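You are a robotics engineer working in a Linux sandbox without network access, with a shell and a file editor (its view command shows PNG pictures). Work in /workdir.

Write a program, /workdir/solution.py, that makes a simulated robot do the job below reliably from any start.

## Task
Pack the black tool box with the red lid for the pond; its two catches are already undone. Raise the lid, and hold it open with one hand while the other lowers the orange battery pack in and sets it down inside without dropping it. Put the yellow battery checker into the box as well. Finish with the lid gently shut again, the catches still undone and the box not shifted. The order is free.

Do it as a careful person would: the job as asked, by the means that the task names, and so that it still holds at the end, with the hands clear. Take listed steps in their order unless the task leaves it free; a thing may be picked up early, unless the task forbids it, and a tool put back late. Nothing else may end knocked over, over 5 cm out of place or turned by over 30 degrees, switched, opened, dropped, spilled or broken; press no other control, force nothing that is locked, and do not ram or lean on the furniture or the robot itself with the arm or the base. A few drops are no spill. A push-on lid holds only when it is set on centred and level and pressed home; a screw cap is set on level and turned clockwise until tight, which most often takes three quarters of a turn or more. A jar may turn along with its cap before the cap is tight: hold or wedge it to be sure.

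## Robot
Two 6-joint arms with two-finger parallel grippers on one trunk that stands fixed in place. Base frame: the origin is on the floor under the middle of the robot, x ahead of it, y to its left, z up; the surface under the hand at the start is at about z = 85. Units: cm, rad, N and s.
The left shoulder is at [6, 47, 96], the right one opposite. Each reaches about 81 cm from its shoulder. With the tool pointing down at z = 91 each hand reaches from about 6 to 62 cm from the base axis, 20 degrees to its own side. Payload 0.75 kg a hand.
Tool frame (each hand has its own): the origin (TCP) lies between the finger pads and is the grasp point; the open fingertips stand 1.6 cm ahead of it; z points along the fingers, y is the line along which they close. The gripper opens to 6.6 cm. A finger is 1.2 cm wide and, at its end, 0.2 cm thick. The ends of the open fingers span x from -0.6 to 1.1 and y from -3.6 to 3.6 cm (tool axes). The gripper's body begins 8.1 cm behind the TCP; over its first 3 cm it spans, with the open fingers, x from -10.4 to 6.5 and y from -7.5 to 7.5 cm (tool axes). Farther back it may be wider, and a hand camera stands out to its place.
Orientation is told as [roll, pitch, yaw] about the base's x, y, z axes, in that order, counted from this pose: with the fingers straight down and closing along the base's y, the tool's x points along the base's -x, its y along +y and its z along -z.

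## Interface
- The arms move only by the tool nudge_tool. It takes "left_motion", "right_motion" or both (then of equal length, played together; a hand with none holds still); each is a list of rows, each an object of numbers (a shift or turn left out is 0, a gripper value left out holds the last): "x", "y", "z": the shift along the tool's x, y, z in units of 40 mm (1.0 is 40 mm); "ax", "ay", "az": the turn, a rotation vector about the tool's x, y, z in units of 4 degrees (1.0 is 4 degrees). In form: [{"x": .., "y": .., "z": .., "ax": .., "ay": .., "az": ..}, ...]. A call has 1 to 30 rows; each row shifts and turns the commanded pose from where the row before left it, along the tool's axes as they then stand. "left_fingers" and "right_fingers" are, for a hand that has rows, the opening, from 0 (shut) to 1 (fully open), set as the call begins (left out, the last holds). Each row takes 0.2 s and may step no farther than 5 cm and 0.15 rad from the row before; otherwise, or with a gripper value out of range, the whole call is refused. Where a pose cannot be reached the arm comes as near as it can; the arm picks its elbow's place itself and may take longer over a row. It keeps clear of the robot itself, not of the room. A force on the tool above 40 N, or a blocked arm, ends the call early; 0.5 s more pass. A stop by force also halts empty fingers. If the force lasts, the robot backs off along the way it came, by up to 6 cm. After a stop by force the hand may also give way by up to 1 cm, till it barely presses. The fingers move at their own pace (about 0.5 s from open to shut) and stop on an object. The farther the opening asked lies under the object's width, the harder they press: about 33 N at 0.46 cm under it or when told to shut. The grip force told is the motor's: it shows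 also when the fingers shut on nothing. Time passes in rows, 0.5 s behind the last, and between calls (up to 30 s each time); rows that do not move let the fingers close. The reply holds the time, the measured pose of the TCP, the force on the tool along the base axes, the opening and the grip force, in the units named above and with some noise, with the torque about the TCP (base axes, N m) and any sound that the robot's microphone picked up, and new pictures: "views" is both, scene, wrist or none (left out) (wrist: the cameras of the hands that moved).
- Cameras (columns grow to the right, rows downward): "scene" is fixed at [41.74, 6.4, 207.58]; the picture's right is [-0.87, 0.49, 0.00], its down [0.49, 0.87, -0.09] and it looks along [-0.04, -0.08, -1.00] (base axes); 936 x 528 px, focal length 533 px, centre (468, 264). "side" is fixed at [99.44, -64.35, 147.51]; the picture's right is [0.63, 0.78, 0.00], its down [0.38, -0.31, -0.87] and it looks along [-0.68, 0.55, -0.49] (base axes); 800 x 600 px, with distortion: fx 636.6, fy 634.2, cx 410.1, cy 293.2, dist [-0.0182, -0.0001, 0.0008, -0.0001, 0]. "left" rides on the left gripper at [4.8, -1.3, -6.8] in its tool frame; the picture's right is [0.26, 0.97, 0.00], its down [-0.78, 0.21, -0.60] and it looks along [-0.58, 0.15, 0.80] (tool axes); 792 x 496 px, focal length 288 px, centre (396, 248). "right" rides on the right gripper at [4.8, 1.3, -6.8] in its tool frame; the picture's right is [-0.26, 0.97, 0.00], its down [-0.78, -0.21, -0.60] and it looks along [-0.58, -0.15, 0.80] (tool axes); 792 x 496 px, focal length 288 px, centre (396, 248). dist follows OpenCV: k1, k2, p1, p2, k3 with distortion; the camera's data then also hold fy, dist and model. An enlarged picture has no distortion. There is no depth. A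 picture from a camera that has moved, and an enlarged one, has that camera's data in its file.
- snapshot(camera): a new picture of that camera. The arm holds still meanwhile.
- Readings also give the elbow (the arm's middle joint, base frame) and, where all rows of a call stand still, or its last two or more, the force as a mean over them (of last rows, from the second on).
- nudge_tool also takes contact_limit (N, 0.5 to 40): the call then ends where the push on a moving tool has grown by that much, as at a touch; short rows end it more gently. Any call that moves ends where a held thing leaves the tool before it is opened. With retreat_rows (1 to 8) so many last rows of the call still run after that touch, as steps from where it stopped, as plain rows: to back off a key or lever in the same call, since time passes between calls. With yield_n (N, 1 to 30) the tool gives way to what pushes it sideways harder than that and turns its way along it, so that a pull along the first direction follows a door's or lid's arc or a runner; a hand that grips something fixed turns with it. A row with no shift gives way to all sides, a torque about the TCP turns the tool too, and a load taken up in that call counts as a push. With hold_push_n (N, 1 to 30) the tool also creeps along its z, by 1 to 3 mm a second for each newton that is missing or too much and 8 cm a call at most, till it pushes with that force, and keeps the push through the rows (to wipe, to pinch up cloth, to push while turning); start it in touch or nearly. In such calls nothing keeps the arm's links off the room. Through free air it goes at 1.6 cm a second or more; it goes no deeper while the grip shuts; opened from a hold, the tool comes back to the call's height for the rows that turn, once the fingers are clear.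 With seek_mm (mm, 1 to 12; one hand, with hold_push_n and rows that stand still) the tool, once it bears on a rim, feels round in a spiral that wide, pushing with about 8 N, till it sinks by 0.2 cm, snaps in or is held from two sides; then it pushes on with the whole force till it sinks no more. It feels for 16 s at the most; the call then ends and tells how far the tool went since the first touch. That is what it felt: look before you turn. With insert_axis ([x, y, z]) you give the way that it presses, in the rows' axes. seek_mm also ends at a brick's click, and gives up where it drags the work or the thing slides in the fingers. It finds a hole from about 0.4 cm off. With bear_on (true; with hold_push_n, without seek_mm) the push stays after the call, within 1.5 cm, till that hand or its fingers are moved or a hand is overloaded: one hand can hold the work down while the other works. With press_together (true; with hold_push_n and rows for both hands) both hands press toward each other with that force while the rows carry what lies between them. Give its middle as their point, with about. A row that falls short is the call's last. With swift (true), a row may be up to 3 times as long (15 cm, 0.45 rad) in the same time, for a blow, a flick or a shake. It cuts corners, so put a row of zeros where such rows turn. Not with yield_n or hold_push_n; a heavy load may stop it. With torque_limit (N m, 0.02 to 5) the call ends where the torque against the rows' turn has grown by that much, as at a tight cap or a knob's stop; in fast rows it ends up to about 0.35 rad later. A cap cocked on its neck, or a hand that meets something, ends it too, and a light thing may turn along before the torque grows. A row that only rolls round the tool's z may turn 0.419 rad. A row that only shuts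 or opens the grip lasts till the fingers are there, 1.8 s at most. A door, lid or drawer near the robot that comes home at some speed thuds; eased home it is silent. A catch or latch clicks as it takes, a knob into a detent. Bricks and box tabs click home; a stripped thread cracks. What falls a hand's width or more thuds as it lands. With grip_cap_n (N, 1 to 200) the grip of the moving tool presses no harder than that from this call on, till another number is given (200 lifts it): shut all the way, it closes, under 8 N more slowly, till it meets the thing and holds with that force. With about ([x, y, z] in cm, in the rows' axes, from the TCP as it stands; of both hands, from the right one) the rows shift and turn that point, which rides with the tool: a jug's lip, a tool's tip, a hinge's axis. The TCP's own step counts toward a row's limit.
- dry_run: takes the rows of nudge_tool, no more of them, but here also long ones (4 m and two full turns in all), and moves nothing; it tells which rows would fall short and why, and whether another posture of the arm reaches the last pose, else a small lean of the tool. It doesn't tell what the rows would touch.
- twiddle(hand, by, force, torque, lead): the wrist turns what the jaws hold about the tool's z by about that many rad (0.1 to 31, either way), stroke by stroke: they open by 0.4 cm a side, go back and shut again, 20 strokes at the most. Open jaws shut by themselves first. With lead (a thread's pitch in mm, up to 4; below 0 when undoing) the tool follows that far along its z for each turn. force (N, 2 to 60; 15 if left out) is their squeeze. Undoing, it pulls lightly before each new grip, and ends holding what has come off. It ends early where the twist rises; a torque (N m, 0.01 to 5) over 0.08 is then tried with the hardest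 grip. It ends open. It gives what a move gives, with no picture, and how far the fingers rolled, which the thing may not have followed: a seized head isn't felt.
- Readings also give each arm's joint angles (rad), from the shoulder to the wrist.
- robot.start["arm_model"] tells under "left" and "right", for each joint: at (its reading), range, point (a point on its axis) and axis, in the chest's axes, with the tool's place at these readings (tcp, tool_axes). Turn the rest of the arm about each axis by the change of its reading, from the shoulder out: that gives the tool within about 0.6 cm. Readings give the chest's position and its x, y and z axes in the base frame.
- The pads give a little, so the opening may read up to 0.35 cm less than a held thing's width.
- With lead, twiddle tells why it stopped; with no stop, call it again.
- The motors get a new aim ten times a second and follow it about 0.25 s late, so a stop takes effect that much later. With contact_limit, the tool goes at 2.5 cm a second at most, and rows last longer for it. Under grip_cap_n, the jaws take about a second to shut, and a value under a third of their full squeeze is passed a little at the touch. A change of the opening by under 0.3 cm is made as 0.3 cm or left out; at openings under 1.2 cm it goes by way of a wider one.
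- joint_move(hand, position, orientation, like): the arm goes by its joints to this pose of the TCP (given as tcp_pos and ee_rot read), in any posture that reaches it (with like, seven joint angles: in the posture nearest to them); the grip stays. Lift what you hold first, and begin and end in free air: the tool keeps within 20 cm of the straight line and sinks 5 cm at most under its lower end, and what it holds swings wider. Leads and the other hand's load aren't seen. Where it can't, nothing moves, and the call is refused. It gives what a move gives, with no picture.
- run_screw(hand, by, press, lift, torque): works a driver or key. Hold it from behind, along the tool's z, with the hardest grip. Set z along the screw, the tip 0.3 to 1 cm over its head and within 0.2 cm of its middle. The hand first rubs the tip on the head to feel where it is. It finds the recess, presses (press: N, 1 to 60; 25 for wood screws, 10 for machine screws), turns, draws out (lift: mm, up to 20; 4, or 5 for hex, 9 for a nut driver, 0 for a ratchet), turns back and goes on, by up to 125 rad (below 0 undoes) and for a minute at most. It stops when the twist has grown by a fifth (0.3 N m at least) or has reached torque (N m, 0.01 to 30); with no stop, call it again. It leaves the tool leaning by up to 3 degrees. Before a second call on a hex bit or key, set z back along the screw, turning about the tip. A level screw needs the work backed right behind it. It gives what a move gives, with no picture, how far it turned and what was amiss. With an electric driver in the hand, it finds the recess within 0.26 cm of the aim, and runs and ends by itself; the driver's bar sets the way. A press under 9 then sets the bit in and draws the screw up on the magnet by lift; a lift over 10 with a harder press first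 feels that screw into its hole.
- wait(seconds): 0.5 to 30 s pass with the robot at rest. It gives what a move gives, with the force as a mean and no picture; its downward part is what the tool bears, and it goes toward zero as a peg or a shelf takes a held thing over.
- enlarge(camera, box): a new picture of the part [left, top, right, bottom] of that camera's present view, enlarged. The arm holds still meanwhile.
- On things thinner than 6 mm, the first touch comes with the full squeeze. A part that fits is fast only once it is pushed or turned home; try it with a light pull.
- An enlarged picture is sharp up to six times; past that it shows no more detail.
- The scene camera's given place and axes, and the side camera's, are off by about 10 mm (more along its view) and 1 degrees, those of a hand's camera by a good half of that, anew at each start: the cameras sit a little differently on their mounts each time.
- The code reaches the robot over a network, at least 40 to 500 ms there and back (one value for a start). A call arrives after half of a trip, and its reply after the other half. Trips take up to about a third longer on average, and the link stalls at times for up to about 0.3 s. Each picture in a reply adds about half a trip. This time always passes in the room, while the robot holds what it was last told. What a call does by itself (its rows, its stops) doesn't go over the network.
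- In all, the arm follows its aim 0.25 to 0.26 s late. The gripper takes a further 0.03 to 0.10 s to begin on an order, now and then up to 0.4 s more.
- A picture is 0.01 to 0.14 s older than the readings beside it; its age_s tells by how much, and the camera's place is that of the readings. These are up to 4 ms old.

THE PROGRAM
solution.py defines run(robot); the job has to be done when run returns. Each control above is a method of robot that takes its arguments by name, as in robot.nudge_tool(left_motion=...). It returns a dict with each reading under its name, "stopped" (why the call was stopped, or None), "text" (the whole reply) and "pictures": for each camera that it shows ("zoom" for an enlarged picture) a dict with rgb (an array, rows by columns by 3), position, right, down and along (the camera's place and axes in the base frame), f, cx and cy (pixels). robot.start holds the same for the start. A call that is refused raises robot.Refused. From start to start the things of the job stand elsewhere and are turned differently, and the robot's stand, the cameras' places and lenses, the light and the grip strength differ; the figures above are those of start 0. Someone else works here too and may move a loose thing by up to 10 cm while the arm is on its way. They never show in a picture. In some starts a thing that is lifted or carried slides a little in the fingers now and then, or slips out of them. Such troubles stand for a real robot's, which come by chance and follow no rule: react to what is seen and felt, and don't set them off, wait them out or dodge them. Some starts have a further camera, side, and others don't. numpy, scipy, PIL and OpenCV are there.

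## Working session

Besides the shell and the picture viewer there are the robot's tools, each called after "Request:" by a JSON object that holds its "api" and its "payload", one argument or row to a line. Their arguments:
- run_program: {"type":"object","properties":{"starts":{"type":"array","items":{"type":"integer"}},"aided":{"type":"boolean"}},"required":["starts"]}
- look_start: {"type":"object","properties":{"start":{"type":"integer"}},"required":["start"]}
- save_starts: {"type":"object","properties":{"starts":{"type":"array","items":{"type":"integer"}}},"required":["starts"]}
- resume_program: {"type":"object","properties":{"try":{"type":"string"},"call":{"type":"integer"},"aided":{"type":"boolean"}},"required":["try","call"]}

Start 0 reads:
time_s: 0.0
left_tcp_pos: [30.03, 47.0, 115.78]
left_ee_rot: [0.002, 0.009, -0.004]
left_wrist_force: [0.0, -0.4, 0.0]
left_wrist_torque: [-0.01, 0.01, -0.02]
left_width: 6.59
left_grasp_force: 0.0
left_joint angles: [0.002, -0.337, 0.0, 1.585, -0.002, 1.901, -0.003]
left_elbow: [1.72, 46.98, 126.29]
right_tcp_pos: [30.06, -46.97, 115.79]
right_ee_rot: [0.002, 0.007, -0.003]
right_wrist_force: [0.0, 0.0, 0.5]
right_wrist_torque: [-0.02, 0.04, 0.0]
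right_width: 6.59
right_grasp_force: 0.0
right_joint angles: [0.0, -0.335, 0.0, 1.585, 0.002, 1.901, 0.003]
right_elbow: [1.79, -47.0, 126.3]
chest position: [-0.0, 0.02, 95.98]
chest axes: [[1.0, 0.0, 0.0], [0.0, 1.0, 0.0], [0.0, 0.0, 1.0]]
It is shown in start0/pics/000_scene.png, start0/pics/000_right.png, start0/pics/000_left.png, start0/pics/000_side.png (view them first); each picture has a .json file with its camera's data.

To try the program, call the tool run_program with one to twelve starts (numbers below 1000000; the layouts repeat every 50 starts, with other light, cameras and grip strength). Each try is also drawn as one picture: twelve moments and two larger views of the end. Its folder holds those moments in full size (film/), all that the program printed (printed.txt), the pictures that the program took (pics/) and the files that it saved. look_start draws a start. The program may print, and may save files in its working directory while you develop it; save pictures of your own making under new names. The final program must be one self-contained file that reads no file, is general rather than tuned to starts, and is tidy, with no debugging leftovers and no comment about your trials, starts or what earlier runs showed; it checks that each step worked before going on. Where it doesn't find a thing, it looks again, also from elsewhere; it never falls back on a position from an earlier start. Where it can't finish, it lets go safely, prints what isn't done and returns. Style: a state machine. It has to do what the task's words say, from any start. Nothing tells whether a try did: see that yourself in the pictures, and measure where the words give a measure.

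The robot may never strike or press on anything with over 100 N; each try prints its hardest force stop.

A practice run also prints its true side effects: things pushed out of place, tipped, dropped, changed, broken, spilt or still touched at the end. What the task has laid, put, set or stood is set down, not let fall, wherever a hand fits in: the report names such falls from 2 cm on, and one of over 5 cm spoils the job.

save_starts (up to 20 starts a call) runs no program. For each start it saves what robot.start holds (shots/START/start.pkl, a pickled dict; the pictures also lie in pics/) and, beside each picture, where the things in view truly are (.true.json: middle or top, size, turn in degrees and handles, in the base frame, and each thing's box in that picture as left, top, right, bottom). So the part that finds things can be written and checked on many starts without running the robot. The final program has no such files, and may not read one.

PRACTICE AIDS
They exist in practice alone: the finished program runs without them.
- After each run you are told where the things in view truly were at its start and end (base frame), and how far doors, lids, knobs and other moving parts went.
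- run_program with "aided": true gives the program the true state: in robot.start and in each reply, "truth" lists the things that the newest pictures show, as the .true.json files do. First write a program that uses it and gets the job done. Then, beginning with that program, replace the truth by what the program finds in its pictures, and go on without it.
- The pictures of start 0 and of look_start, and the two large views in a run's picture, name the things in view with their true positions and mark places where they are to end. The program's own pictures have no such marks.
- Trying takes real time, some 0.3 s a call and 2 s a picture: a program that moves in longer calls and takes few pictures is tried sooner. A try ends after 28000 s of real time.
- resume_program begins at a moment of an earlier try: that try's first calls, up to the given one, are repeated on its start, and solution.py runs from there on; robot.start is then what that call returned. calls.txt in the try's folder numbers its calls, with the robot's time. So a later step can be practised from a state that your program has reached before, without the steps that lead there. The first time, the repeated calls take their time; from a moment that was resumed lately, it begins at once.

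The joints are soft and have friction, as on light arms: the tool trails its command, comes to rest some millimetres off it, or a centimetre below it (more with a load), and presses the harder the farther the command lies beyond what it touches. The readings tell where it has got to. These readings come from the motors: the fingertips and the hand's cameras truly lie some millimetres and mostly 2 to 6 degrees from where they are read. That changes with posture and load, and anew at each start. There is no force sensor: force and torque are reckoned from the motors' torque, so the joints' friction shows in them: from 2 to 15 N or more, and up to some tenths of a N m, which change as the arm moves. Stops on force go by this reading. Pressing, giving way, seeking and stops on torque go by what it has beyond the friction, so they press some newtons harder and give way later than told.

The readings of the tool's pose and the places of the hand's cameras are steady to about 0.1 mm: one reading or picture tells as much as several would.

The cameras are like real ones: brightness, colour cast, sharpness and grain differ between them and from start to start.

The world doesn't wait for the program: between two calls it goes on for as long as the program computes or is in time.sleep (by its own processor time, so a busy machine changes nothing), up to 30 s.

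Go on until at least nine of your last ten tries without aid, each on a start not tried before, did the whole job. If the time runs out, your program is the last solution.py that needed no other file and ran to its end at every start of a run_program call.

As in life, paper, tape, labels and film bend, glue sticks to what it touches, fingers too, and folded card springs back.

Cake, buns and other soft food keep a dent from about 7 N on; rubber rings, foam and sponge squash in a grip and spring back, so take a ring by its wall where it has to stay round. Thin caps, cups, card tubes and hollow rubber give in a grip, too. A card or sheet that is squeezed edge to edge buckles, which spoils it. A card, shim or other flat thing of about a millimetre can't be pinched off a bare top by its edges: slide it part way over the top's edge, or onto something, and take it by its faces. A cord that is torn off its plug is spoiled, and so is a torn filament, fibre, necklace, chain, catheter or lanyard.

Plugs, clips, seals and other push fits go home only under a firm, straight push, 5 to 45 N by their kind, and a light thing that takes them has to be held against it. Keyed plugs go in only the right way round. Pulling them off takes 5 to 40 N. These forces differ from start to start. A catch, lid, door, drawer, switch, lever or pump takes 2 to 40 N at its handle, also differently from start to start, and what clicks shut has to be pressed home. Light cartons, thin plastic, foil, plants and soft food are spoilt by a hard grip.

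```bash
cd /workdir; ls -laR . | head -50; cat start0/pics/*.json; nproc; free -g; python3 -V; pip list 2>/dev/null
```

```text
.:
total 16
drwxr-xr-x  4 agent agent 4096 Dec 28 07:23 .
drwxr-xr-x 22 root  root  4096 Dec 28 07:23 ..
drwxr-xr-x  2 agent agent 4096 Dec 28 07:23 pics
drwxr-xr-x  3 agent agent 4096 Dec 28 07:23 start0

./pics:
total 8
drwxr-xr-x 2 agent agent 4096 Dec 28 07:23 .
drwxr-xr-x 4 agent agent 4096 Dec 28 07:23 ..

./start0:
total 12
drwxr-xr-x 3 agent agent 4096 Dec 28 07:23 .
drwxr-xr-x 4 agent agent 4096 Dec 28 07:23 ..
drwxr-xr-x 2 agent agent 4096 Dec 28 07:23 pics

./start0/pics:
total 2684
drwxr-xr-x 2 agent agent   4096 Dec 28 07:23 .
drwxr-xr-x 3 agent agent   4096 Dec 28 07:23 ..
-rw-r--r-- 1 agent agent    195 Jan  1  1970 000_left.json
-rw-r--r-- 1 agent agent 553085 Jan  1  1970 000_left.png
-rw-r--r-- 1 agent agent    197 Jan  1  1970 000_right.json
-rw-r--r-- 1 agent agent 626668 Jan  1  1970 000_right.png
-rw-r--r-- 1 agent agent    191 Jan  1  1970 000_scene.json
-rw-r--r-- 1 agent agent 882955 Jan  1  1970 000_scene.png
-rw-r--r-- 1 agent agent    275 Jan  1  1970 000_side.json
-rw-r--r-- 1 agent agent 654301 Jan  1  1970 000_side.png
{"position": [25.32, 45.81, 122.57], "right": [-0.2517, 0.9678, 0.0007], "down": [0.7815, 0.2028, 0.5901], "along": [0.571, 0.1491, -0.8073], "f": 288.3, "cx": 396.0, "cy": 248.0, "age_s": 0.049}{"position": [25.37, -45.71, 122.64], "right": [0.2608, 0.9653, -0.0028], "down": [0.7791, -0.2087, 0.5911], "along": [0.57, -0.1564, -0.8067], "f": 288.3, "cx": 396.0, "cy": 248.0, "age_s": 0.027}{"position": [41.74, 6.4, 207.58], "right": [-0.8717, 0.49, 0.0], "down": [0.488, 0.8682, -0.0903], "along": [-0.0442, -0.0787, -0.9959], "f": 532.6, "cx": 468.0, "cy": 264.0, "age_s": 0.027}{"position": [99.44, -64.35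, 147.51], "right": [0.6295, 0.777, 0.0], "down": [0.3842, -0.3112, -0.8692], "along": [-0.6754, 0.5471, -0.4944], "f": 636.6, "cx": 410.1, "cy": 293.2, "fy": 634.2, "dist": [-0.0182, -0.0001, 0.0008, -0.0001, 0], "model": "radial", "age_s": 0.029}2
               total        used        free      shared  buff/cache   available
Mem:               3           0           3           0           0           3
Swap:              0           0           0
Python 3.13.15
```

View /workdir/start0/pics/000_scene.png

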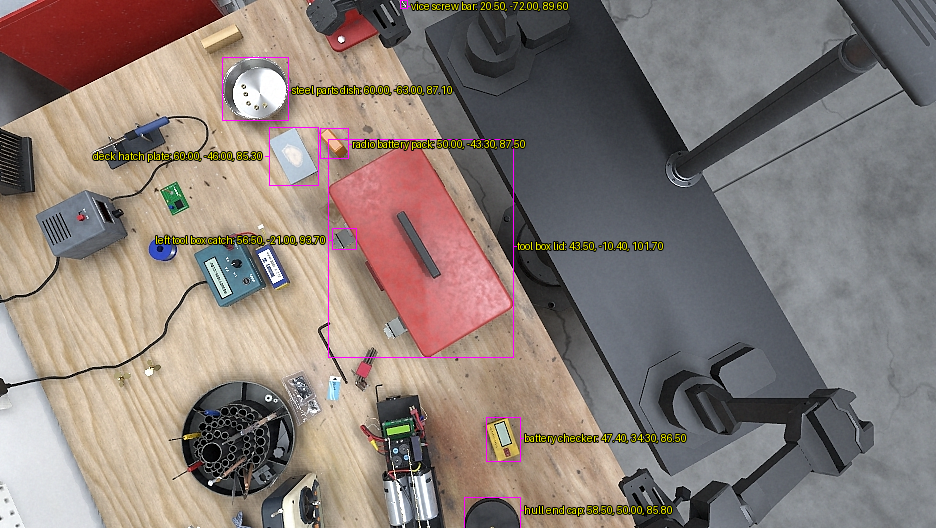

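View /workdir/start0/pics/000_side.png

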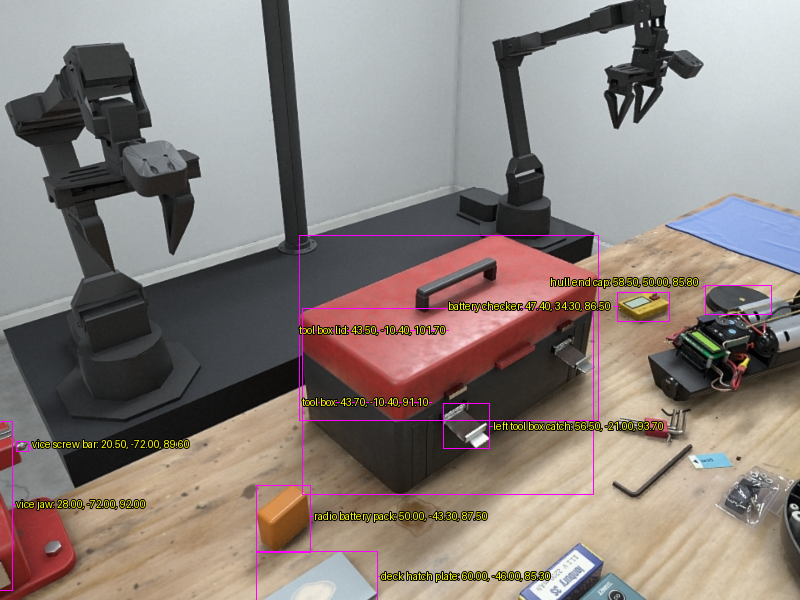

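View /workdir/start0/pics/000_left.png

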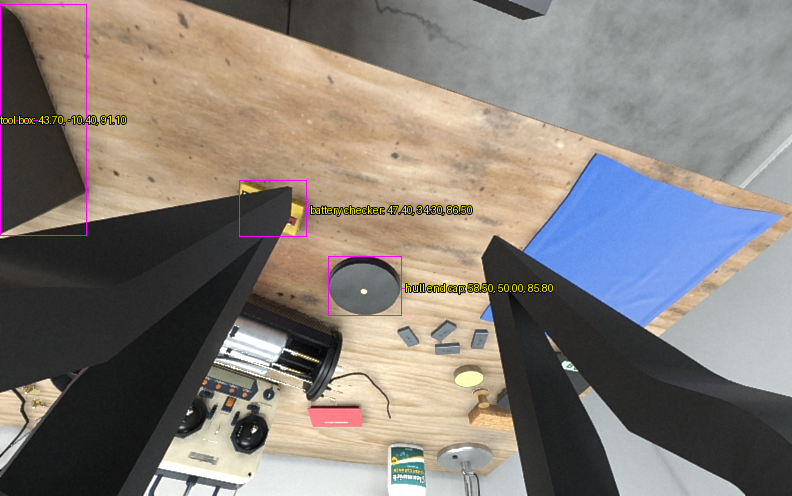

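View /workdir/start0/pics/000_right.png

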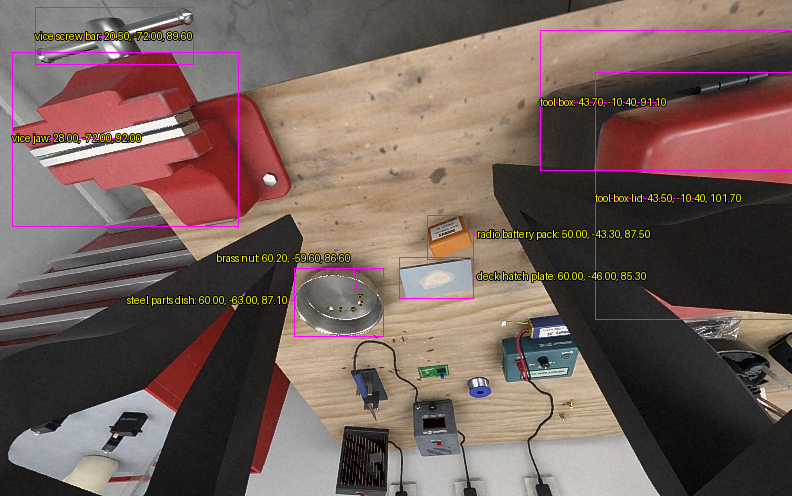

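Request:
{"api": "save_starts", "payload": {
  "starts": [0,1,2,3,4,5,6,7,8,9,10,11,12,13,14,15,16,17,18,19]
}}

```text
shots/0: start.pkl, pics/000_scene.true.json, pics/000_right.true.json, pics/000_left.true.json, pics/000_side.true.json
shots/1: start.pkl, pics/000_scene.true.json, pics/000_right.true.json, pics/000_left.true.json, pics/000_side.true.json
shots/2: start.pkl, pics/000_scene.true.json, pics/000_right.true.json, pics/000_left.true.json, pics/000_side.true.json
shots/3: start.pkl, pics/000_scene.true.json, pics/000_right.true.json, pics/000_left.true.json, pics/000_side.true.json
shots/4: start.pkl, pics/000_scene.true.json, pics/000_right.true.json, pics/000_left.true.json, pics/000_side.true.json
shots/5: start.pkl, pics/000_scene.true.json, pics/000_right.true.json, pics/000_left.true.json, pics/000_side.true.json
shots/6: start.pkl, pics/000_scene.true.json, pics/000_right.true.json, pics/000_left.true.json, pics/000_side.true.json
shots/7: start.pkl, pics/000_scene.true.json, pics/000_right.true.json, pics/000_left.true.json, pics/000_side.true.json
shots/8: start.pkl, pics/000_scene.true.json, pics/000_right.true.json, pics/000_left.true.json, pics/000_side.true.json
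shots/9: start.pkl, pics/000_scene.true.json, pics/000_right.true.json, pics/000_left.true.json, pics/000_side.true.json
shots/10: start.pkl, pics/000_scene.true.json, pics/000_right.true.json, pics/000_left.true.json, pics/000_side.true.json
shots/11: start.pkl, pics/000_scene.true.json, pics/000_right.true.json, pics/000_left.true.json, pics/000_side.true.json
shots/12: start.pkl, pics/000_scene.true.json, pics/000_right.true.json, pics/000_left.true.json, pics/000_side.true.json
shots/13: start.pkl, pics/000_scene.true.json, pics/000_right.true.json, pics/000_left.true.json, pics/000_side.true.json
shots/14: start.pkl, pics/000_scene.true.json, pics/000_right.true.json, pics/000_left.true.json, pics/000_side.true.json
shots/15: start.pkl, pics/000_scene.true.json, pics/000_right.true.json, pics/000_left.true.json, pics/000_side.true.json
shots/16: start.pkl, pics/000_scene.true.json, pics/000_right.true.json, pics/000_left.true.json, pics/000_side.true.json
shots/17: start.pkl, pics/000_scene.true.json, pics/000_right.true.json, pics/000_left.true.json, pics/000_side.true.json
shots/18: start.pkl, pics/000_scene.true.json, pics/000_right.true.json, pics/000_left.true.json, pics/000_side.true.json
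shots/19: start.pkl, pics/000_scene.true.json, pics/000_right.true.json, pics/000_left.true.json, pics/000_side.true.json
```

```bash
cd /workdir; ls -R shots/0; cat shots/0/pics/000_scene.true.json; echo; cat shots/0/pics/000_side.true.json; echo; python3 -c "
import pickle
s=pickle.load(open('shots/0/start.pkl','rb'))
for k,v in s.items():
    if k=='pictures':
        for c,p in v.items():
            print(c,{a:(b if a!='rgb' else b.shape) for a,b in p.items()})
    else: print(k,':',v)
"; python3 -c "import numpy,scipy,cv2,PIL;print(numpy.__version__,scipy.__version__,cv2.__version__,PIL.__version__)"; python3 -c "import matplotlib"; python3 -c "import mujoco"; which gcc
```

```text
shots/0:
pics
start.pkl

shots/0/pics:
000_left.json
000_left.png
000_left.true.json
000_right.json
000_right.png
000_right.true.json
000_scene.json
000_scene.png
000_scene.true.json
000_side.json
000_side.png
000_side.true.json
{"time_s": 0.0, "things": [{"name": "tool box lid", "centre": [43.5, -10.4, 101.7], "handles": [[54.4, -9.9, 98.0]], "moves": "turns", "axis": [0.04, -1.0, 0.0], "pivot": [32.7, -10.9, 97.4], "now": -0.0, "shut_open": [0.0, 105.0], "box": [328, 139, 513, 357]}, {"name": "radio battery pack", "centre": [50.0, -43.3, 87.5], "size": [5.8, 2.8, 5.1], "yaw": 104.0, "tilt": 0, "foot_top_z": [85.0, 90.1], "box": [320, 128, 348, 158]}, {"name": "tool box", "centre": [43.7, -10.4, 91.1], "size": [40.0, 21.6, 12.3], "yaw": 93.0, "tilt": 0, "foot_top_z": [85.0, 97.3]}, {"name": "battery checker", "centre": [47.4, 34.3, 86.5], "size": [8.4, 5.2, 3.0], "yaw": 81.0, "tilt": 0, "foot_top_z": [85.0, 88.0], "box": [486, 417, 520, 461]}, {"name": "vice jaw", "centre": [28.0, -72.0, 92.0], "moves": "slides", "axis": [-1.0, 0.0, 0.0], "now": 0.0, "shut_open": [0.0, 8.0]}, {"name":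 "vice screw bar", "centre": [20.5, -72.0, 89.6], "handles": [[20.3, -72.0, 89.6]], "moves": "turns", "axis": [1.0, 0.0, 0.0], "pivot": [22.1, -72.0, 89.6], "now": 0.0, "shut_open": [0.0, 200.0], "box": [400, 0, 407, 8]}, {"name": "hull end cap", "centre": [58.5, 50.0, 85.8], "size": [12.4, 12.4, 1.7], "yaw": -90.0, "tilt": 0, "foot_top_z": [85.0, 86.7], "box": [464, 497, 520, 528]}, {"name": "deck hatch plate", "centre": [60.0, -46.0, 85.3], "size": [12.0, 7.0, 0.6], "yaw": -90.0, "tilt": 0, "foot_top_z": [85.0, 85.6], "box": [269, 127, 318, 185]}, {"name": "left tool box catch", "centre": [56.5, -21.0, 93.7], "handles": [[59.0, -20.9, 92.9]], "moves": "turns", "axis": [-0.04, 1.0, 0.0], "pivot": [54.6, -21.1, 94.6], "now": 100.0, "shut_open": [0.0, 100.0], "box": [332, 228, 356, 249]}, {"name": "brass nut", "centre": [60.2, -59.6, 86.6], "size": [1.1, 1.1, 0.5], "yaw": 2.0, "tilt": 0, "foot_top_z": [86.4, 86.9]}, {"name": "steel parts dish", "centre": [60.0, -63.0, 87.1], "size": [15.0, 14.6, 4.2], "yaw": -90.0, "tilt": 0, "foot_top_z": [85.0, 89.2], "box": [222, 57, 288, 120]}]}
{"time_s": 0.0, "things": [{"name": "tool box lid", "centre": [43.5, -10.4, 101.7], "handles": [[54.4, -9.9, 98.0]], "moves": "turns", "axis": [0.04, -1.0, 0.0], "pivot": [32.7, -10.9, 97.4], "now": -0.0, "shut_open": [0.0, 105.0], "box": [299, 235, 598, 420]}, {"name": "radio battery pack", "centre": [50.0, -43.3, 87.5], "size": [5.8, 2.8, 5.1], "yaw": 104.0, "tilt": 0, "foot_top_z": [85.0, 90.1], "box": [256, 485, 310, 552]}, {"name": "tool box", "centre": [43.7, -10.4, 91.1], "size": [40.0, 21.6, 12.3], "yaw": 93.0, "tilt": 0, "foot_top_z": [85.0, 97.3], "box": [302, 308, 593, 494]}, {"name": "battery checker", "centre": [47.4, 34.3, 86.5], "size": [8.4, 5.2, 3.0], "yaw": 81.0, "tilt": 0, "foot_top_z":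 [85.0, 88.0], "box": [617, 292, 669, 321]}, {"name": "vice jaw", "centre": [28.0, -72.0, 92.0], "moves": "slides", "axis": [-1.0, 0.0, 0.0], "now": 0.0, "shut_open": [0.0, 8.0], "box": [-3, 421, 12, 590]}, {"name": "vice screw bar", "centre": [20.5, -72.0, 89.6], "handles": [[20.3, -72.0, 89.6]], "moves": "turns", "axis": [1.0, 0.0, 0.0], "pivot": [22.1, -72.0, 89.6], "now": 0.0, "shut_open": [0.0, 200.0], "box": [16, 441, 28, 451]}, {"name": "hull end cap", "centre": [58.5, 50.0, 85.8], "size": [12.4, 12.4, 1.7], "yaw": -90.0, "tilt": 0, "foot_top_z": [85.0, 86.7], "box": [705, 285, 771, 314]}, {"name": "deck hatch plate", "centre": [60.0, -46.0, 85.3], "size": [12.0, 7.0, 0.6], "yaw": -90.0, "tilt": 0, "foot_top_z": [85.0, 85.6], "box": [256, 551, 377, 605]}, {"name": "left tool box catch", "centre": [56.5, -21.0, 93.7], "handles": [[59.0, -20.9, 92.9]], "moves": "turns", "axis": [-0.04, 1.0, 0.0], "pivot": [54.6, -21.1, 94.6], "now": 100.0, "shut_open": [0.0, 100.0], "box": [443, 403, 489, 448]}, {"name": "brass nut", "centre": [60.2, -59.6, 86.6], "size": [1.1, 1.1, 0.5], "yaw": 2.0, "tilt": 0, "foot_top_z": [86.4, 86.9]}, {"name": "steel parts dish", "centre": [60.0, -63.0, 87.1], "size": [15.0, 14.6, 4.2], "yaw": -90.0, "tilt": 0, "foot_top_z": [85.0, 89.2]}]}
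stopped : None
text : time_s: 0.0
left_tcp_pos: [30.03, 47.0, 115.78]
left_ee_rot: [0.002, 0.009, -0.004]
left_wrist_force: [0.0, -0.4, 0.0]
left_wrist_torque: [-0.01, 0.01, -0.02]
left_width: 6.59
left_grasp_force: 0.0
left_joint angles: [0.002, -0.337, 0.0, 1.585, -0.002, 1.901, -0.003]
left_elbow: [1.72, 46.98, 126.29]
right_tcp_pos: [30.06, -46.97, 115.79]
right_ee_rot: [0.002, 0.007, -0.003]
right_wrist_force: [0.0, 0.0, 0.5]
right_wrist_torque: [-0.02, 0.04, 0.0]
right_width: 6.59
right_grasp_force: 0.0
right_joint angles: [0.0, -0.335, 0.0, 1.585, 0.002, 1.901, 0.003]
right_elbow: [1.79, -47.0, 126.3]
chest position: [-0.0, 0.02, 95.98]
chest axes: [[1.0, 0.0, 0.0], [0.0, 1.0, 0.0], [0.0, 0.0, 1.0]]
time_s : 0.0
left_tcp_pos : [30.03, 47.0, 115.78]
left_ee_rot : [0.002, 0.009, -0.004]
left_wrist_force : [0.0, -0.4, 0.0]
left_wrist_torque : [-0.01, 0.01, -0.02]
left_width : 6.59
left_grasp_force : 0.0
left_joint angles : [0.002, -0.337, 0.0, 1.585, -0.002, 1.901, -0.003]
left_elbow : [1.72, 46.98, 126.29]
right_tcp_pos : [30.06, -46.97, 115.79]
right_ee_rot : [0.002, 0.007, -0.003]
right_wrist_force : [0.0, 0.0, 0.5]
right_wrist_torque : [-0.02, 0.04, 0.0]
right_width : 6.59
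right_grasp_force : 0.0
right_joint angles : [0.0, -0.335, 0.0, 1.585, 0.002, 1.901, 0.003]
right_elbow : [1.79, -47.0, 126.3]
chest position : [-0.0, 0.02, 95.98]
chest axes : [[1.0, 0.0, 0.0], [0.0, 1.0, 0.0], [0.0, 0.0, 1.0]]
scene {'position': array([ 41.74,   6.4 , 207.58]), 'right': array([-0.8717,  0.49  ,  0.    ]), 'down': array([ 0.488 ,  0.8682, -0.0903]), 'along': array([-0.0442, -0.0787, -0.9959]), 'f': 532.6, 'cx': 468.0, 'cy': 264.0, 'age_s': 0.027, 'rgb': (528, 936, 3)}
right {'position': array([ 25.37, -45.71, 122.64]), 'right': array([ 0.2608,  0.9653, -0.0028]), 'down': array([ 0.7791, -0.2087,  0.5911]), 'along': array([ 0.57  , -0.1564, -0.8067]), 'f': 288.3, 'cx': 396.0, 'cy': 248.0, 'age_s': 0.027, 'rgb': (496, 792, 3)}
left {'position': array([ 25.32,  45.81, 122.57]), 'right': array([-2.517e-01,  9.678e-01,  7.000e-04]), 'down': array([0.7815, 0.2028, 0.5901]), 'along': array([ 0.571 ,  0.1491, -0.8073]), 'f': 288.3, 'cx': 396.0, 'cy': 248.0, 'age_s': 0.049, 'rgb': (496, 792, 3)}
side {'position': array([ 99.44, -64.35, 147.51]), 'right': array([0.6295, 0.777 , 0.    ]), 'down': array([ 0.3842, -0.3112, -0.8692]), 'along': array([-0.6754,  0.5471, -0.4944]), 'f': 636.6, 'cx': 410.1, 'cy': 293.2, 'fy': 634.2, 'dist': array([-0.0182, -0.0001,  0.0008, -0.0001,  0.    ]), 'model': 'radial', 'age_s': 0.029, 'rgb': (600, 800, 3)}
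arm_model : {'left': {'at': [0.00087, -0.33615, 0.0, 1.58546, -0.00122, 1.90119, -0.00367], 'range': [[-3.05433, 3.05433], [-1.81514, 1.22173], [0.0, 0.0], [0.03491, 3.10669], [-3.05433, 3.05433], [-1.8326, 2.19911], [-3.05433, 3.05433]], 'point': [[6.0, 47.0, -4.81], [6.0, 47.0, 0.0], [6.0, 47.0, 0.0], [1.73, 47.0, 30.29], [20.7, 46.99, 36.61], [30.19, 46.98, 39.77], [30.1, 46.99, 29.29]], 'axis': [[0.0, 0.0, -1.0], [0.0009, 1.0, 0.0], [0.0, 0.0, 0.0], [0.0009, 1.0, 0.0], [-0.9487, 0.0009, -0.316], [0.0005, 1.0, 0.0012], [0.0088, -0.0012, 1.0]], 'slides': [False, False, False, False, False, False, False], 'tcp': [30.02, 47.0, 19.79], 'tool_axes': [[-1.0, 0.0034, 0.008], [0.0034, 1.0, 0.0012], [-0.008, 0.0012, -1.0]]}, 'right': {'at': [-0.00052, -0.33493, 0.0, 1.58458, 0.00157, 1.90031, 0.00332], 'range': [[-3.05433, 3.05433], [-1.81514, 1.22173], [0.0, 0.0], [0.03491, 3.10669], [-3.05433, 3.05433], [-1.8326, 2.19911], [-3.05433, 3.05433]], 'point': [[6.0, -47.0, -4.8], [6.0, -47.0, 0.0], [6.0, -47.0, 0.0], [1.76, -47.0, 30.29], [20.74, -47.01, 36.6], [30.23, -47.01, 39.76], [30.14, -47.0, 29.29]], 'axis': [[0.0, 0.0, 1.0], [0.0005, 1.0, 0.0], [0.0, 0.0, 0.0], [0.0005, 1.0, 0.0], [0.9489, -0.0004, 0.3157], [0.0, 1.0, 0.0015], [-0.0083, 0.0015, -1.0]], 'slides': [False, False, False, False, False, False, False], 'tcp': [30.07, -46.98, 19.79], 'tool_axes': [[-1.0, 0.004, 0.0075], [0.004, 1.0, 0.0015], [-0.0075, 0.0015, -1.0]]}}
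2.3.5 1.16.1 4.12.0 12.3.0Traceback (most recent call last):
  File "<string>", line 1, in <module>
    import matplotlib
ModuleNotFoundError: No module named 'matplotlib'
which: no gcc in (/usr/local/sbin:/usr/local/bin:/usr/sbin:/usr/bin:/sbin:/bin)
```

Request:
{"api": "save_starts", "payload": {
  "starts": [20,21,22,23,24,25,26,27,28,29,30,31,32,33,34,35,36,37,38,39]
}}

```text
shots/20: start.pkl, pics/000_scene.true.json, pics/000_right.true.json, pics/000_left.true.json, pics/000_side.true.json
shots/21: start.pkl, pics/000_scene.true.json, pics/000_right.true.json, pics/000_left.true.json, pics/000_side.true.json
shots/22: start.pkl, pics/000_scene.true.json, pics/000_right.true.json, pics/000_left.true.json, pics/000_side.true.json
shots/23: start.pkl, pics/000_scene.true.json, pics/000_right.true.json, pics/000_left.true.json, pics/000_side.true.json
shots/24: start.pkl, pics/000_scene.true.json, pics/000_right.true.json, pics/000_left.true.json, pics/000_side.true.json
shots/25: start.pkl, pics/000_scene.true.json, pics/000_right.true.json, pics/000_left.true.json, pics/000_side.true.json
shots/26: start.pkl, pics/000_scene.true.json, pics/000_right.true.json, pics/000_left.true.json, pics/000_side.true.json
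shots/27: start.pkl, pics/000_scene.true.json, pics/000_right.true.json, pics/000_left.true.json, pics/000_side.true.json
shots/28: start.pkl, pics/000_scene.true.json, pics/000_right.true.json, pics/000_left.true.json, pics/000_side.true.json
shots/29: start.pkl, pics/000_scene.true.json, pics/000_right.true.json, pics/000_left.true.json, pics/000_side.true.json
shots/30: start.pkl, pics/000_scene.true.json, pics/000_right.true.json, pics/000_left.true.json, pics/000_side.true.json
shots/31: start.pkl, pics/000_scene.true.json, pics/000_right.true.json, pics/000_left.true.json, pics/000_side.true.json
shots/32: start.pkl, pics/000_scene.true.json, pics/000_right.true.json, pics/000_left.true.json, pics/000_side.true.json
shots/33: start.pkl, pics/000_scene.true.json, pics/000_right.true.json, pics/000_left.true.json, pics/000_side.true.json
shots/34: start.pkl, pics/000_scene.true.json, pics/000_right.true.json, pics/000_left.true.json, pics/000_side.true.json
shots/35: start.pkl, pics/000_scene.true.json, pics/000_right.true.json, pics/000_left.true.json, pics/000_side.true.json
shots/36: start.pkl, pics/000_scene.true.json, pics/000_right.true.json, pics/000_left.true.json, pics/000_side.true.json
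shots/37: start.pkl, pics/000_scene.true.json, pics/000_right.true.json, pics/000_left.true.json, pics/000_side.true.json
shots/38: start.pkl, pics/000_scene.true.json, pics/000_right.true.json, pics/000_left.true.json, pics/000_side.true.json
shots/39: start.pkl, pics/000_scene.true.json, pics/000_right.true.json, pics/000_left.true.json, pics/000_side.true.json
```

```bash
cd /workdir; mkdir -p dev; cat > dev/util.py <<'E'
import pickle, json, glob, numpy as np
def load(s):
    return pickle.load(open(f'/workdir/shots/{s}/start.pkl','rb'))
def truth(s):
    T={}
    for f in glob.glob(f'/workdir/shots/{s}/pics/*.true.json'):
        for t in json.load(open(f))['things']:
            T.setdefault(t['name'],t)
    return T
E
cd dev; python3 -c "
from util import *
for s in range(40):
    T=truth(s); st=load(s)
    def f(n):
        t=T.get(n)
        return 'None' if t is None else '%s %s y%s'%(t['centre'],t.get('size'),t.get('yaw'))
    print(s,'box',f('tool box'),'| pack',f('radio battery pack'),'| chk',f('battery checker'))
for s in range(40):
    T=truth(s); st=load(s)
    print(s, st['left_tcp_pos'],st['right_tcp_pos'],st['chest position'],st['scene']['position'],st['scene']['along'],st['scene']['f'],st['scene']['rgb'].shape,'side' in st and st['side']['position'], T.get('vice jaw',{}).get('centre'), T['tool box lid']['handles'])
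print(set(n for s in range(40) for n in truth(s)))
"
```

```text
0 box [43.7, -10.4, 91.1] [40.0, 21.6, 12.3] y93.0 | pack [50.0, -43.3, 87.5] [5.8, 2.8, 5.1] y104.0 | chk [47.4, 34.3, 86.5] [8.4, 5.2, 3.0] y81.0
1 box [40.6, 0.0, 91.1] [40.0, 21.6, 12.3] y-90.0 | pack [38.9, -32.2, 87.5] [5.8, 2.8, 5.1] y130.0 | chk [44.1, 40.5, 86.5] [8.4, 5.2, 3.0] y24.0
2 box [42.8, -7.8, 91.1] [40.0, 21.6, 12.3] y-91.0 | pack [42.4, -43.0, 87.5] [5.8, 2.8, 5.1] y57.0 | chk [39.5, 34.1, 86.5] [8.4, 5.2, 3.0] y-117.0
3 box [39.5, -1.6, 91.1] [40.0, 21.6, 12.3] y85.0 | pack [45.1, -35.7, 87.5] [5.8, 2.8, 5.1] y-10.0 | chk [42.9, 29.5, 86.5] [8.4, 5.2, 3.0] y-114.0
4 box [43.3, -5.1, 91.1] [40.0, 21.6, 12.3] y87.0 | pack [44.1, -45.5, 87.5] [5.8, 2.8, 5.1] y-127.0 | chk [44.1, 35.9, 86.5] [8.4, 5.2, 3.0] y-1.0
5 box [36.5, 4.2, 91.1] [40.0, 21.6, 12.3] y-76.0 | pack [36.4, -27.1, 87.5] [5.8, 2.8, 5.1] y119.0 | chk [39.4, 42.0, 86.5] [8.4, 5.2, 3.0] y140.0
6 box [44.8, -1.4, 91.1] [40.0, 21.6, 12.3] y-90.0 | pack [34.1, -38.9, 87.5] [5.8, 2.8, 5.1] y163.0 | chk [34.3, 29.9, 86.5] [8.4, 5.2, 3.0] y142.0
7 box [43.8, -2.5, 91.1] [40.0, 21.6, 12.3] y-106.0 | pack [54.6, -28.6, 87.5] [5.8, 2.8, 5.1] y-6.0 | chk [48.0, 27.3, 86.5] [8.4, 5.2, 3.0] y20.0
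8 box [38.2, 8.5, 91.1] [40.0, 21.6, 12.3] y98.0 | pack [35.0, -26.3, 87.5] [5.8, 2.8, 5.1] y66.0 | chk [30.4, 35.9, 86.5] [8.4, 5.2, 3.0] y132.0
9 box [43.1, -4.1, 91.1] [40.0, 21.6, 12.3] y6.0 | pack [45.9, -26.4, 87.5] [5.8, 2.8, 5.1] y47.0 | chk [35.9, 36.5, 86.5] [8.4, 5.2, 3.0] y-43.0
10 box [40.4, -0.4, 91.1] [40.0, 21.6, 12.3] y-89.0 | pack [50.9, -28.1, 87.5] [5.8, 2.8, 5.1] y12.0 | chk [40.1, 28.6, 86.5] [8.4, 5.2, 3.0] y-123.0
11 box [40.1, 3.9, 91.1] [40.0, 21.6, 12.3] y-80.0 | pack [41.1, -30.1, 87.5] [5.8, 2.8, 5.1] y163.0 | chk [37.6, 38.9, 86.5] [8.4, 5.2, 3.0] y-114.0
12 box [41.8, -5.0, 91.1] [40.0, 21.6, 12.3] y-85.0 | pack [44.2, -39.8, 87.5] [5.8, 2.8, 5.1] y-91.0 | chk [37.9, 39.7, 86.5] [8.4, 5.2, 3.0] y-146.0
13 box [39.4, -17.9, 91.1] [40.0, 21.6, 12.3] y174.0 | pack [44.6, -41.8, 87.5] [5.8, 2.8, 5.1] y-137.0 | chk [31.7, 18.9, 86.5] [8.4, 5.2, 3.0] y120.0
14 box [40.9, -3.6, 91.1] [40.0, 21.6, 12.3] y-98.0 | pack [39.3, -36.6, 87.5] [5.8, 2.8, 5.1] y-42.0 | chk [41.7, 27.0, 86.5] [8.4, 5.2, 3.0] y61.0
15 box [36.3, -7.7, 91.1] [40.0, 21.6, 12.3] y90.0 | pack [44.2, -38.0, 87.5] [5.8, 2.8, 5.1] y177.0 | chk [39.6, 27.4, 86.5] [8.4, 5.2, 3.0] y-174.0
16 box [35.0, 5.1, 91.1] [40.0, 21.6, 12.3] y-91.0 | pack [28.4, -37.7, 87.5] [5.8, 2.8, 5.1] y-103.0 | chk [40.9, 31.9, 86.5] [8.4, 5.2, 3.0] y174.0
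17 box [42.0, -0.9, 91.1] [40.0, 21.6, 12.3] y2.0 | pack [43.3, -30.8, 87.5] [5.8, 2.8, 5.1] y-84.0 | chk [44.4, 30.5, 86.5] [8.4, 5.2, 3.0] y174.0
18 box [42.5, -12.4, 91.1] [40.0, 21.6, 12.3] y-95.0 | pack [34.5, -43.1, 87.5] [5.8, 2.8, 5.1] y-39.0 | chk [34.9, 23.0, 86.5] [8.4, 5.2, 3.0] y169.0
19 box [39.5, -6.4, 91.1] [40.0, 21.6, 12.3] y-86.0 | pack [35.2, -34.5, 87.5] [5.8, 2.8, 5.1] y117.0 | chk [44.8, 37.4, 86.5] [8.4, 5.2, 3.0] y112.0
20 box [41.0, -2.6, 91.1] [40.0, 21.6, 12.3] y93.0 | pack [27.4, -29.4, 87.5] [5.8, 2.8, 5.1] y6.0 | chk [28.5, 25.4, 86.5] [8.4, 5.2, 3.0] y98.0
21 box [41.1, -0.8, 91.1] [40.0, 21.6, 12.3] y-72.0 | pack [40.0, -26.6, 87.5] [5.8, 2.8, 5.1] y165.0 | chk [31.9, 29.3, 86.5] [8.4, 5.2, 3.0] y51.0
22 box [37.1, -1.0, 91.1] [40.0, 21.6, 12.3] y-92.0 | pack [38.6, -36.6, 87.5] [5.8, 2.8, 5.1] y-106.0 | chk [31.0, 28.1, 86.5] [8.4, 5.2, 3.0] y-144.0
23 box [43.8, 3.8, 91.1] [40.0, 21.6, 12.3] y-88.0 | pack [44.3, -36.2, 87.5] [5.8, 2.8, 5.1] y-84.0 | chk [54.2, 33.9, 86.5] [8.4, 5.2, 3.0] y-100.0
24 box [49.1, 0.0, 91.1] [40.0, 21.6, 12.3] y-93.0 | pack [46.2, -37.1, 87.5] [5.8, 2.8, 5.1] y140.0 | chk [60.0, 33.1, 86.5] [8.4, 5.2, 3.0] y65.0
25 box [42.3, -4.1, 91.1] [40.0, 21.6, 12.3] y-170.0 | pack [43.1, -22.7, 87.5] [5.8, 2.8, 5.1] y-100.0 | chk [50.8, 29.1, 86.5] [8.4, 5.2, 3.0] y-80.0
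26 box [35.8, -5.2, 91.1] [40.0, 21.6, 12.3] y-84.0 | pack [44.9, -31.6, 87.5] [5.8, 2.8, 5.1] y94.0 | chk [40.7, 29.3, 86.5] [8.4, 5.2, 3.0] y-52.0
27 box [38.6, -2.4, 91.1] [40.0, 21.6, 12.3] y84.0 | pack [35.2, -34.2, 87.5] [5.8, 2.8, 5.1] y63.0 | chk [36.7, 35.0, 86.5] [8.4, 5.2, 3.0] y-9.0
28 box [50.6, 0.0, 91.1] [40.0, 21.6, 12.3] y-90.0 | pack [46.9, -39.5, 87.5] [5.8, 2.8, 5.1] y-72.0 | chk [46.3, 31.7, 86.5] [8.4, 5.2, 3.0] y13.0
29 box [31.2, -3.5, 91.1] [40.0, 21.6, 12.3] y-84.0 | pack [28.4, -38.4, 87.5] [5.8, 2.8, 5.1] y106.0 | chk [44.5, 28.3, 86.5] [8.4, 5.2, 3.0] y-53.0
30 box [46.9, -2.8, 91.1] [40.0, 21.6, 12.3] y-80.0 | pack [54.2, -48.2, 87.5] [5.8, 2.8, 5.1] y119.0 | chk [54.6, 29.1, 86.5] [8.4, 5.2, 3.0] y11.0
31 box [45.6, 0.0, 91.1] [40.0, 21.6, 12.3] y-90.0 | pack [31.1, -29.5, 87.5] [5.8, 2.8, 5.1] y53.0 | chk [40.0, 30.0, 86.5] [8.4, 5.2, 3.0] y-78.0
32 box [41.2, 2.3, 91.1] [40.0, 21.6, 12.3] y-97.0 | pack [42.2, -44.4, 87.5] [5.8, 2.8, 5.1] y-163.0 | chk [41.2, 33.5, 86.5] [8.4, 5.2, 3.0] y87.0
33 box [39.8, 2.2, 91.1] [40.0, 21.6, 12.3] y86.0 | pack [30.3, -23.6, 87.5] [5.8, 2.8, 5.1] y-57.0 | chk [38.7, 42.5, 86.5] [8.4, 5.2, 3.0] y104.0
34 box [43.9, -4.0, 91.1] [40.0, 21.6, 12.3] y80.0 | pack [50.5, -33.7, 87.5] [5.8, 2.8, 5.1] y-13.0 | chk [42.2, 24.1, 86.5] [8.4, 5.2, 3.0] y155.0
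35 box [40.6, -5.0, 91.1] [40.0, 21.6, 12.3] y-90.0 | pack [46.3, -34.6, 87.5] [5.8, 2.8, 5.1] y-167.0 | chk [36.0, 36.1, 86.5] [8.4, 5.2, 3.0] y143.0
36 box [38.0, -3.9, 91.1] [40.0, 21.6, 12.3] y-86.0 | pack [43.8, -33.0, 87.5] [5.8, 2.8, 5.1] y-177.0 | chk [26.8, 22.8, 86.5] [8.4, 5.2, 3.0] y8.0
37 box [33.3, 2.4, 91.1] [40.0, 21.6, 12.3] y105.0 | pack [37.3, -27.2, 87.5] [5.8, 2.8, 5.1] y169.0 | chk [44.7, 38.0, 86.5] [8.4, 5.2, 3.0] y-40.0
38 box [47.8, -3.3, 91.1] [40.0, 21.6, 12.3] y-94.0 | pack [30.9, -26.1, 87.5] [5.8, 2.8, 5.1] y108.0 | chk [36.8, 30.7, 86.5] [8.4, 5.2, 3.0] y-42.0
39 box [50.6, 0.0, 91.1] [40.0, 21.6, 12.3] y-90.0 | pack [53.0, -33.2, 87.5] [5.8, 2.8, 5.1] y-53.0 | chk [37.4, 34.5, 86.5] [8.4, 5.2, 3.0] y-81.0Traceback (most recent call last):
  File "<string>", line 11, in <module>
    print(s, st['left_tcp_pos'],st['right_tcp_pos'],st['chest position'],st['scene']['position'],st['scene']['along'],st['scene']['f'],st['scene']['rgb'].shape,'side' in st and st['side']['position'], T.get('vice jaw',{}).get('centre'), T['tool box lid']['handles'])
                                                                         ~~^^^^^^^^^
KeyError: 'scene'
```

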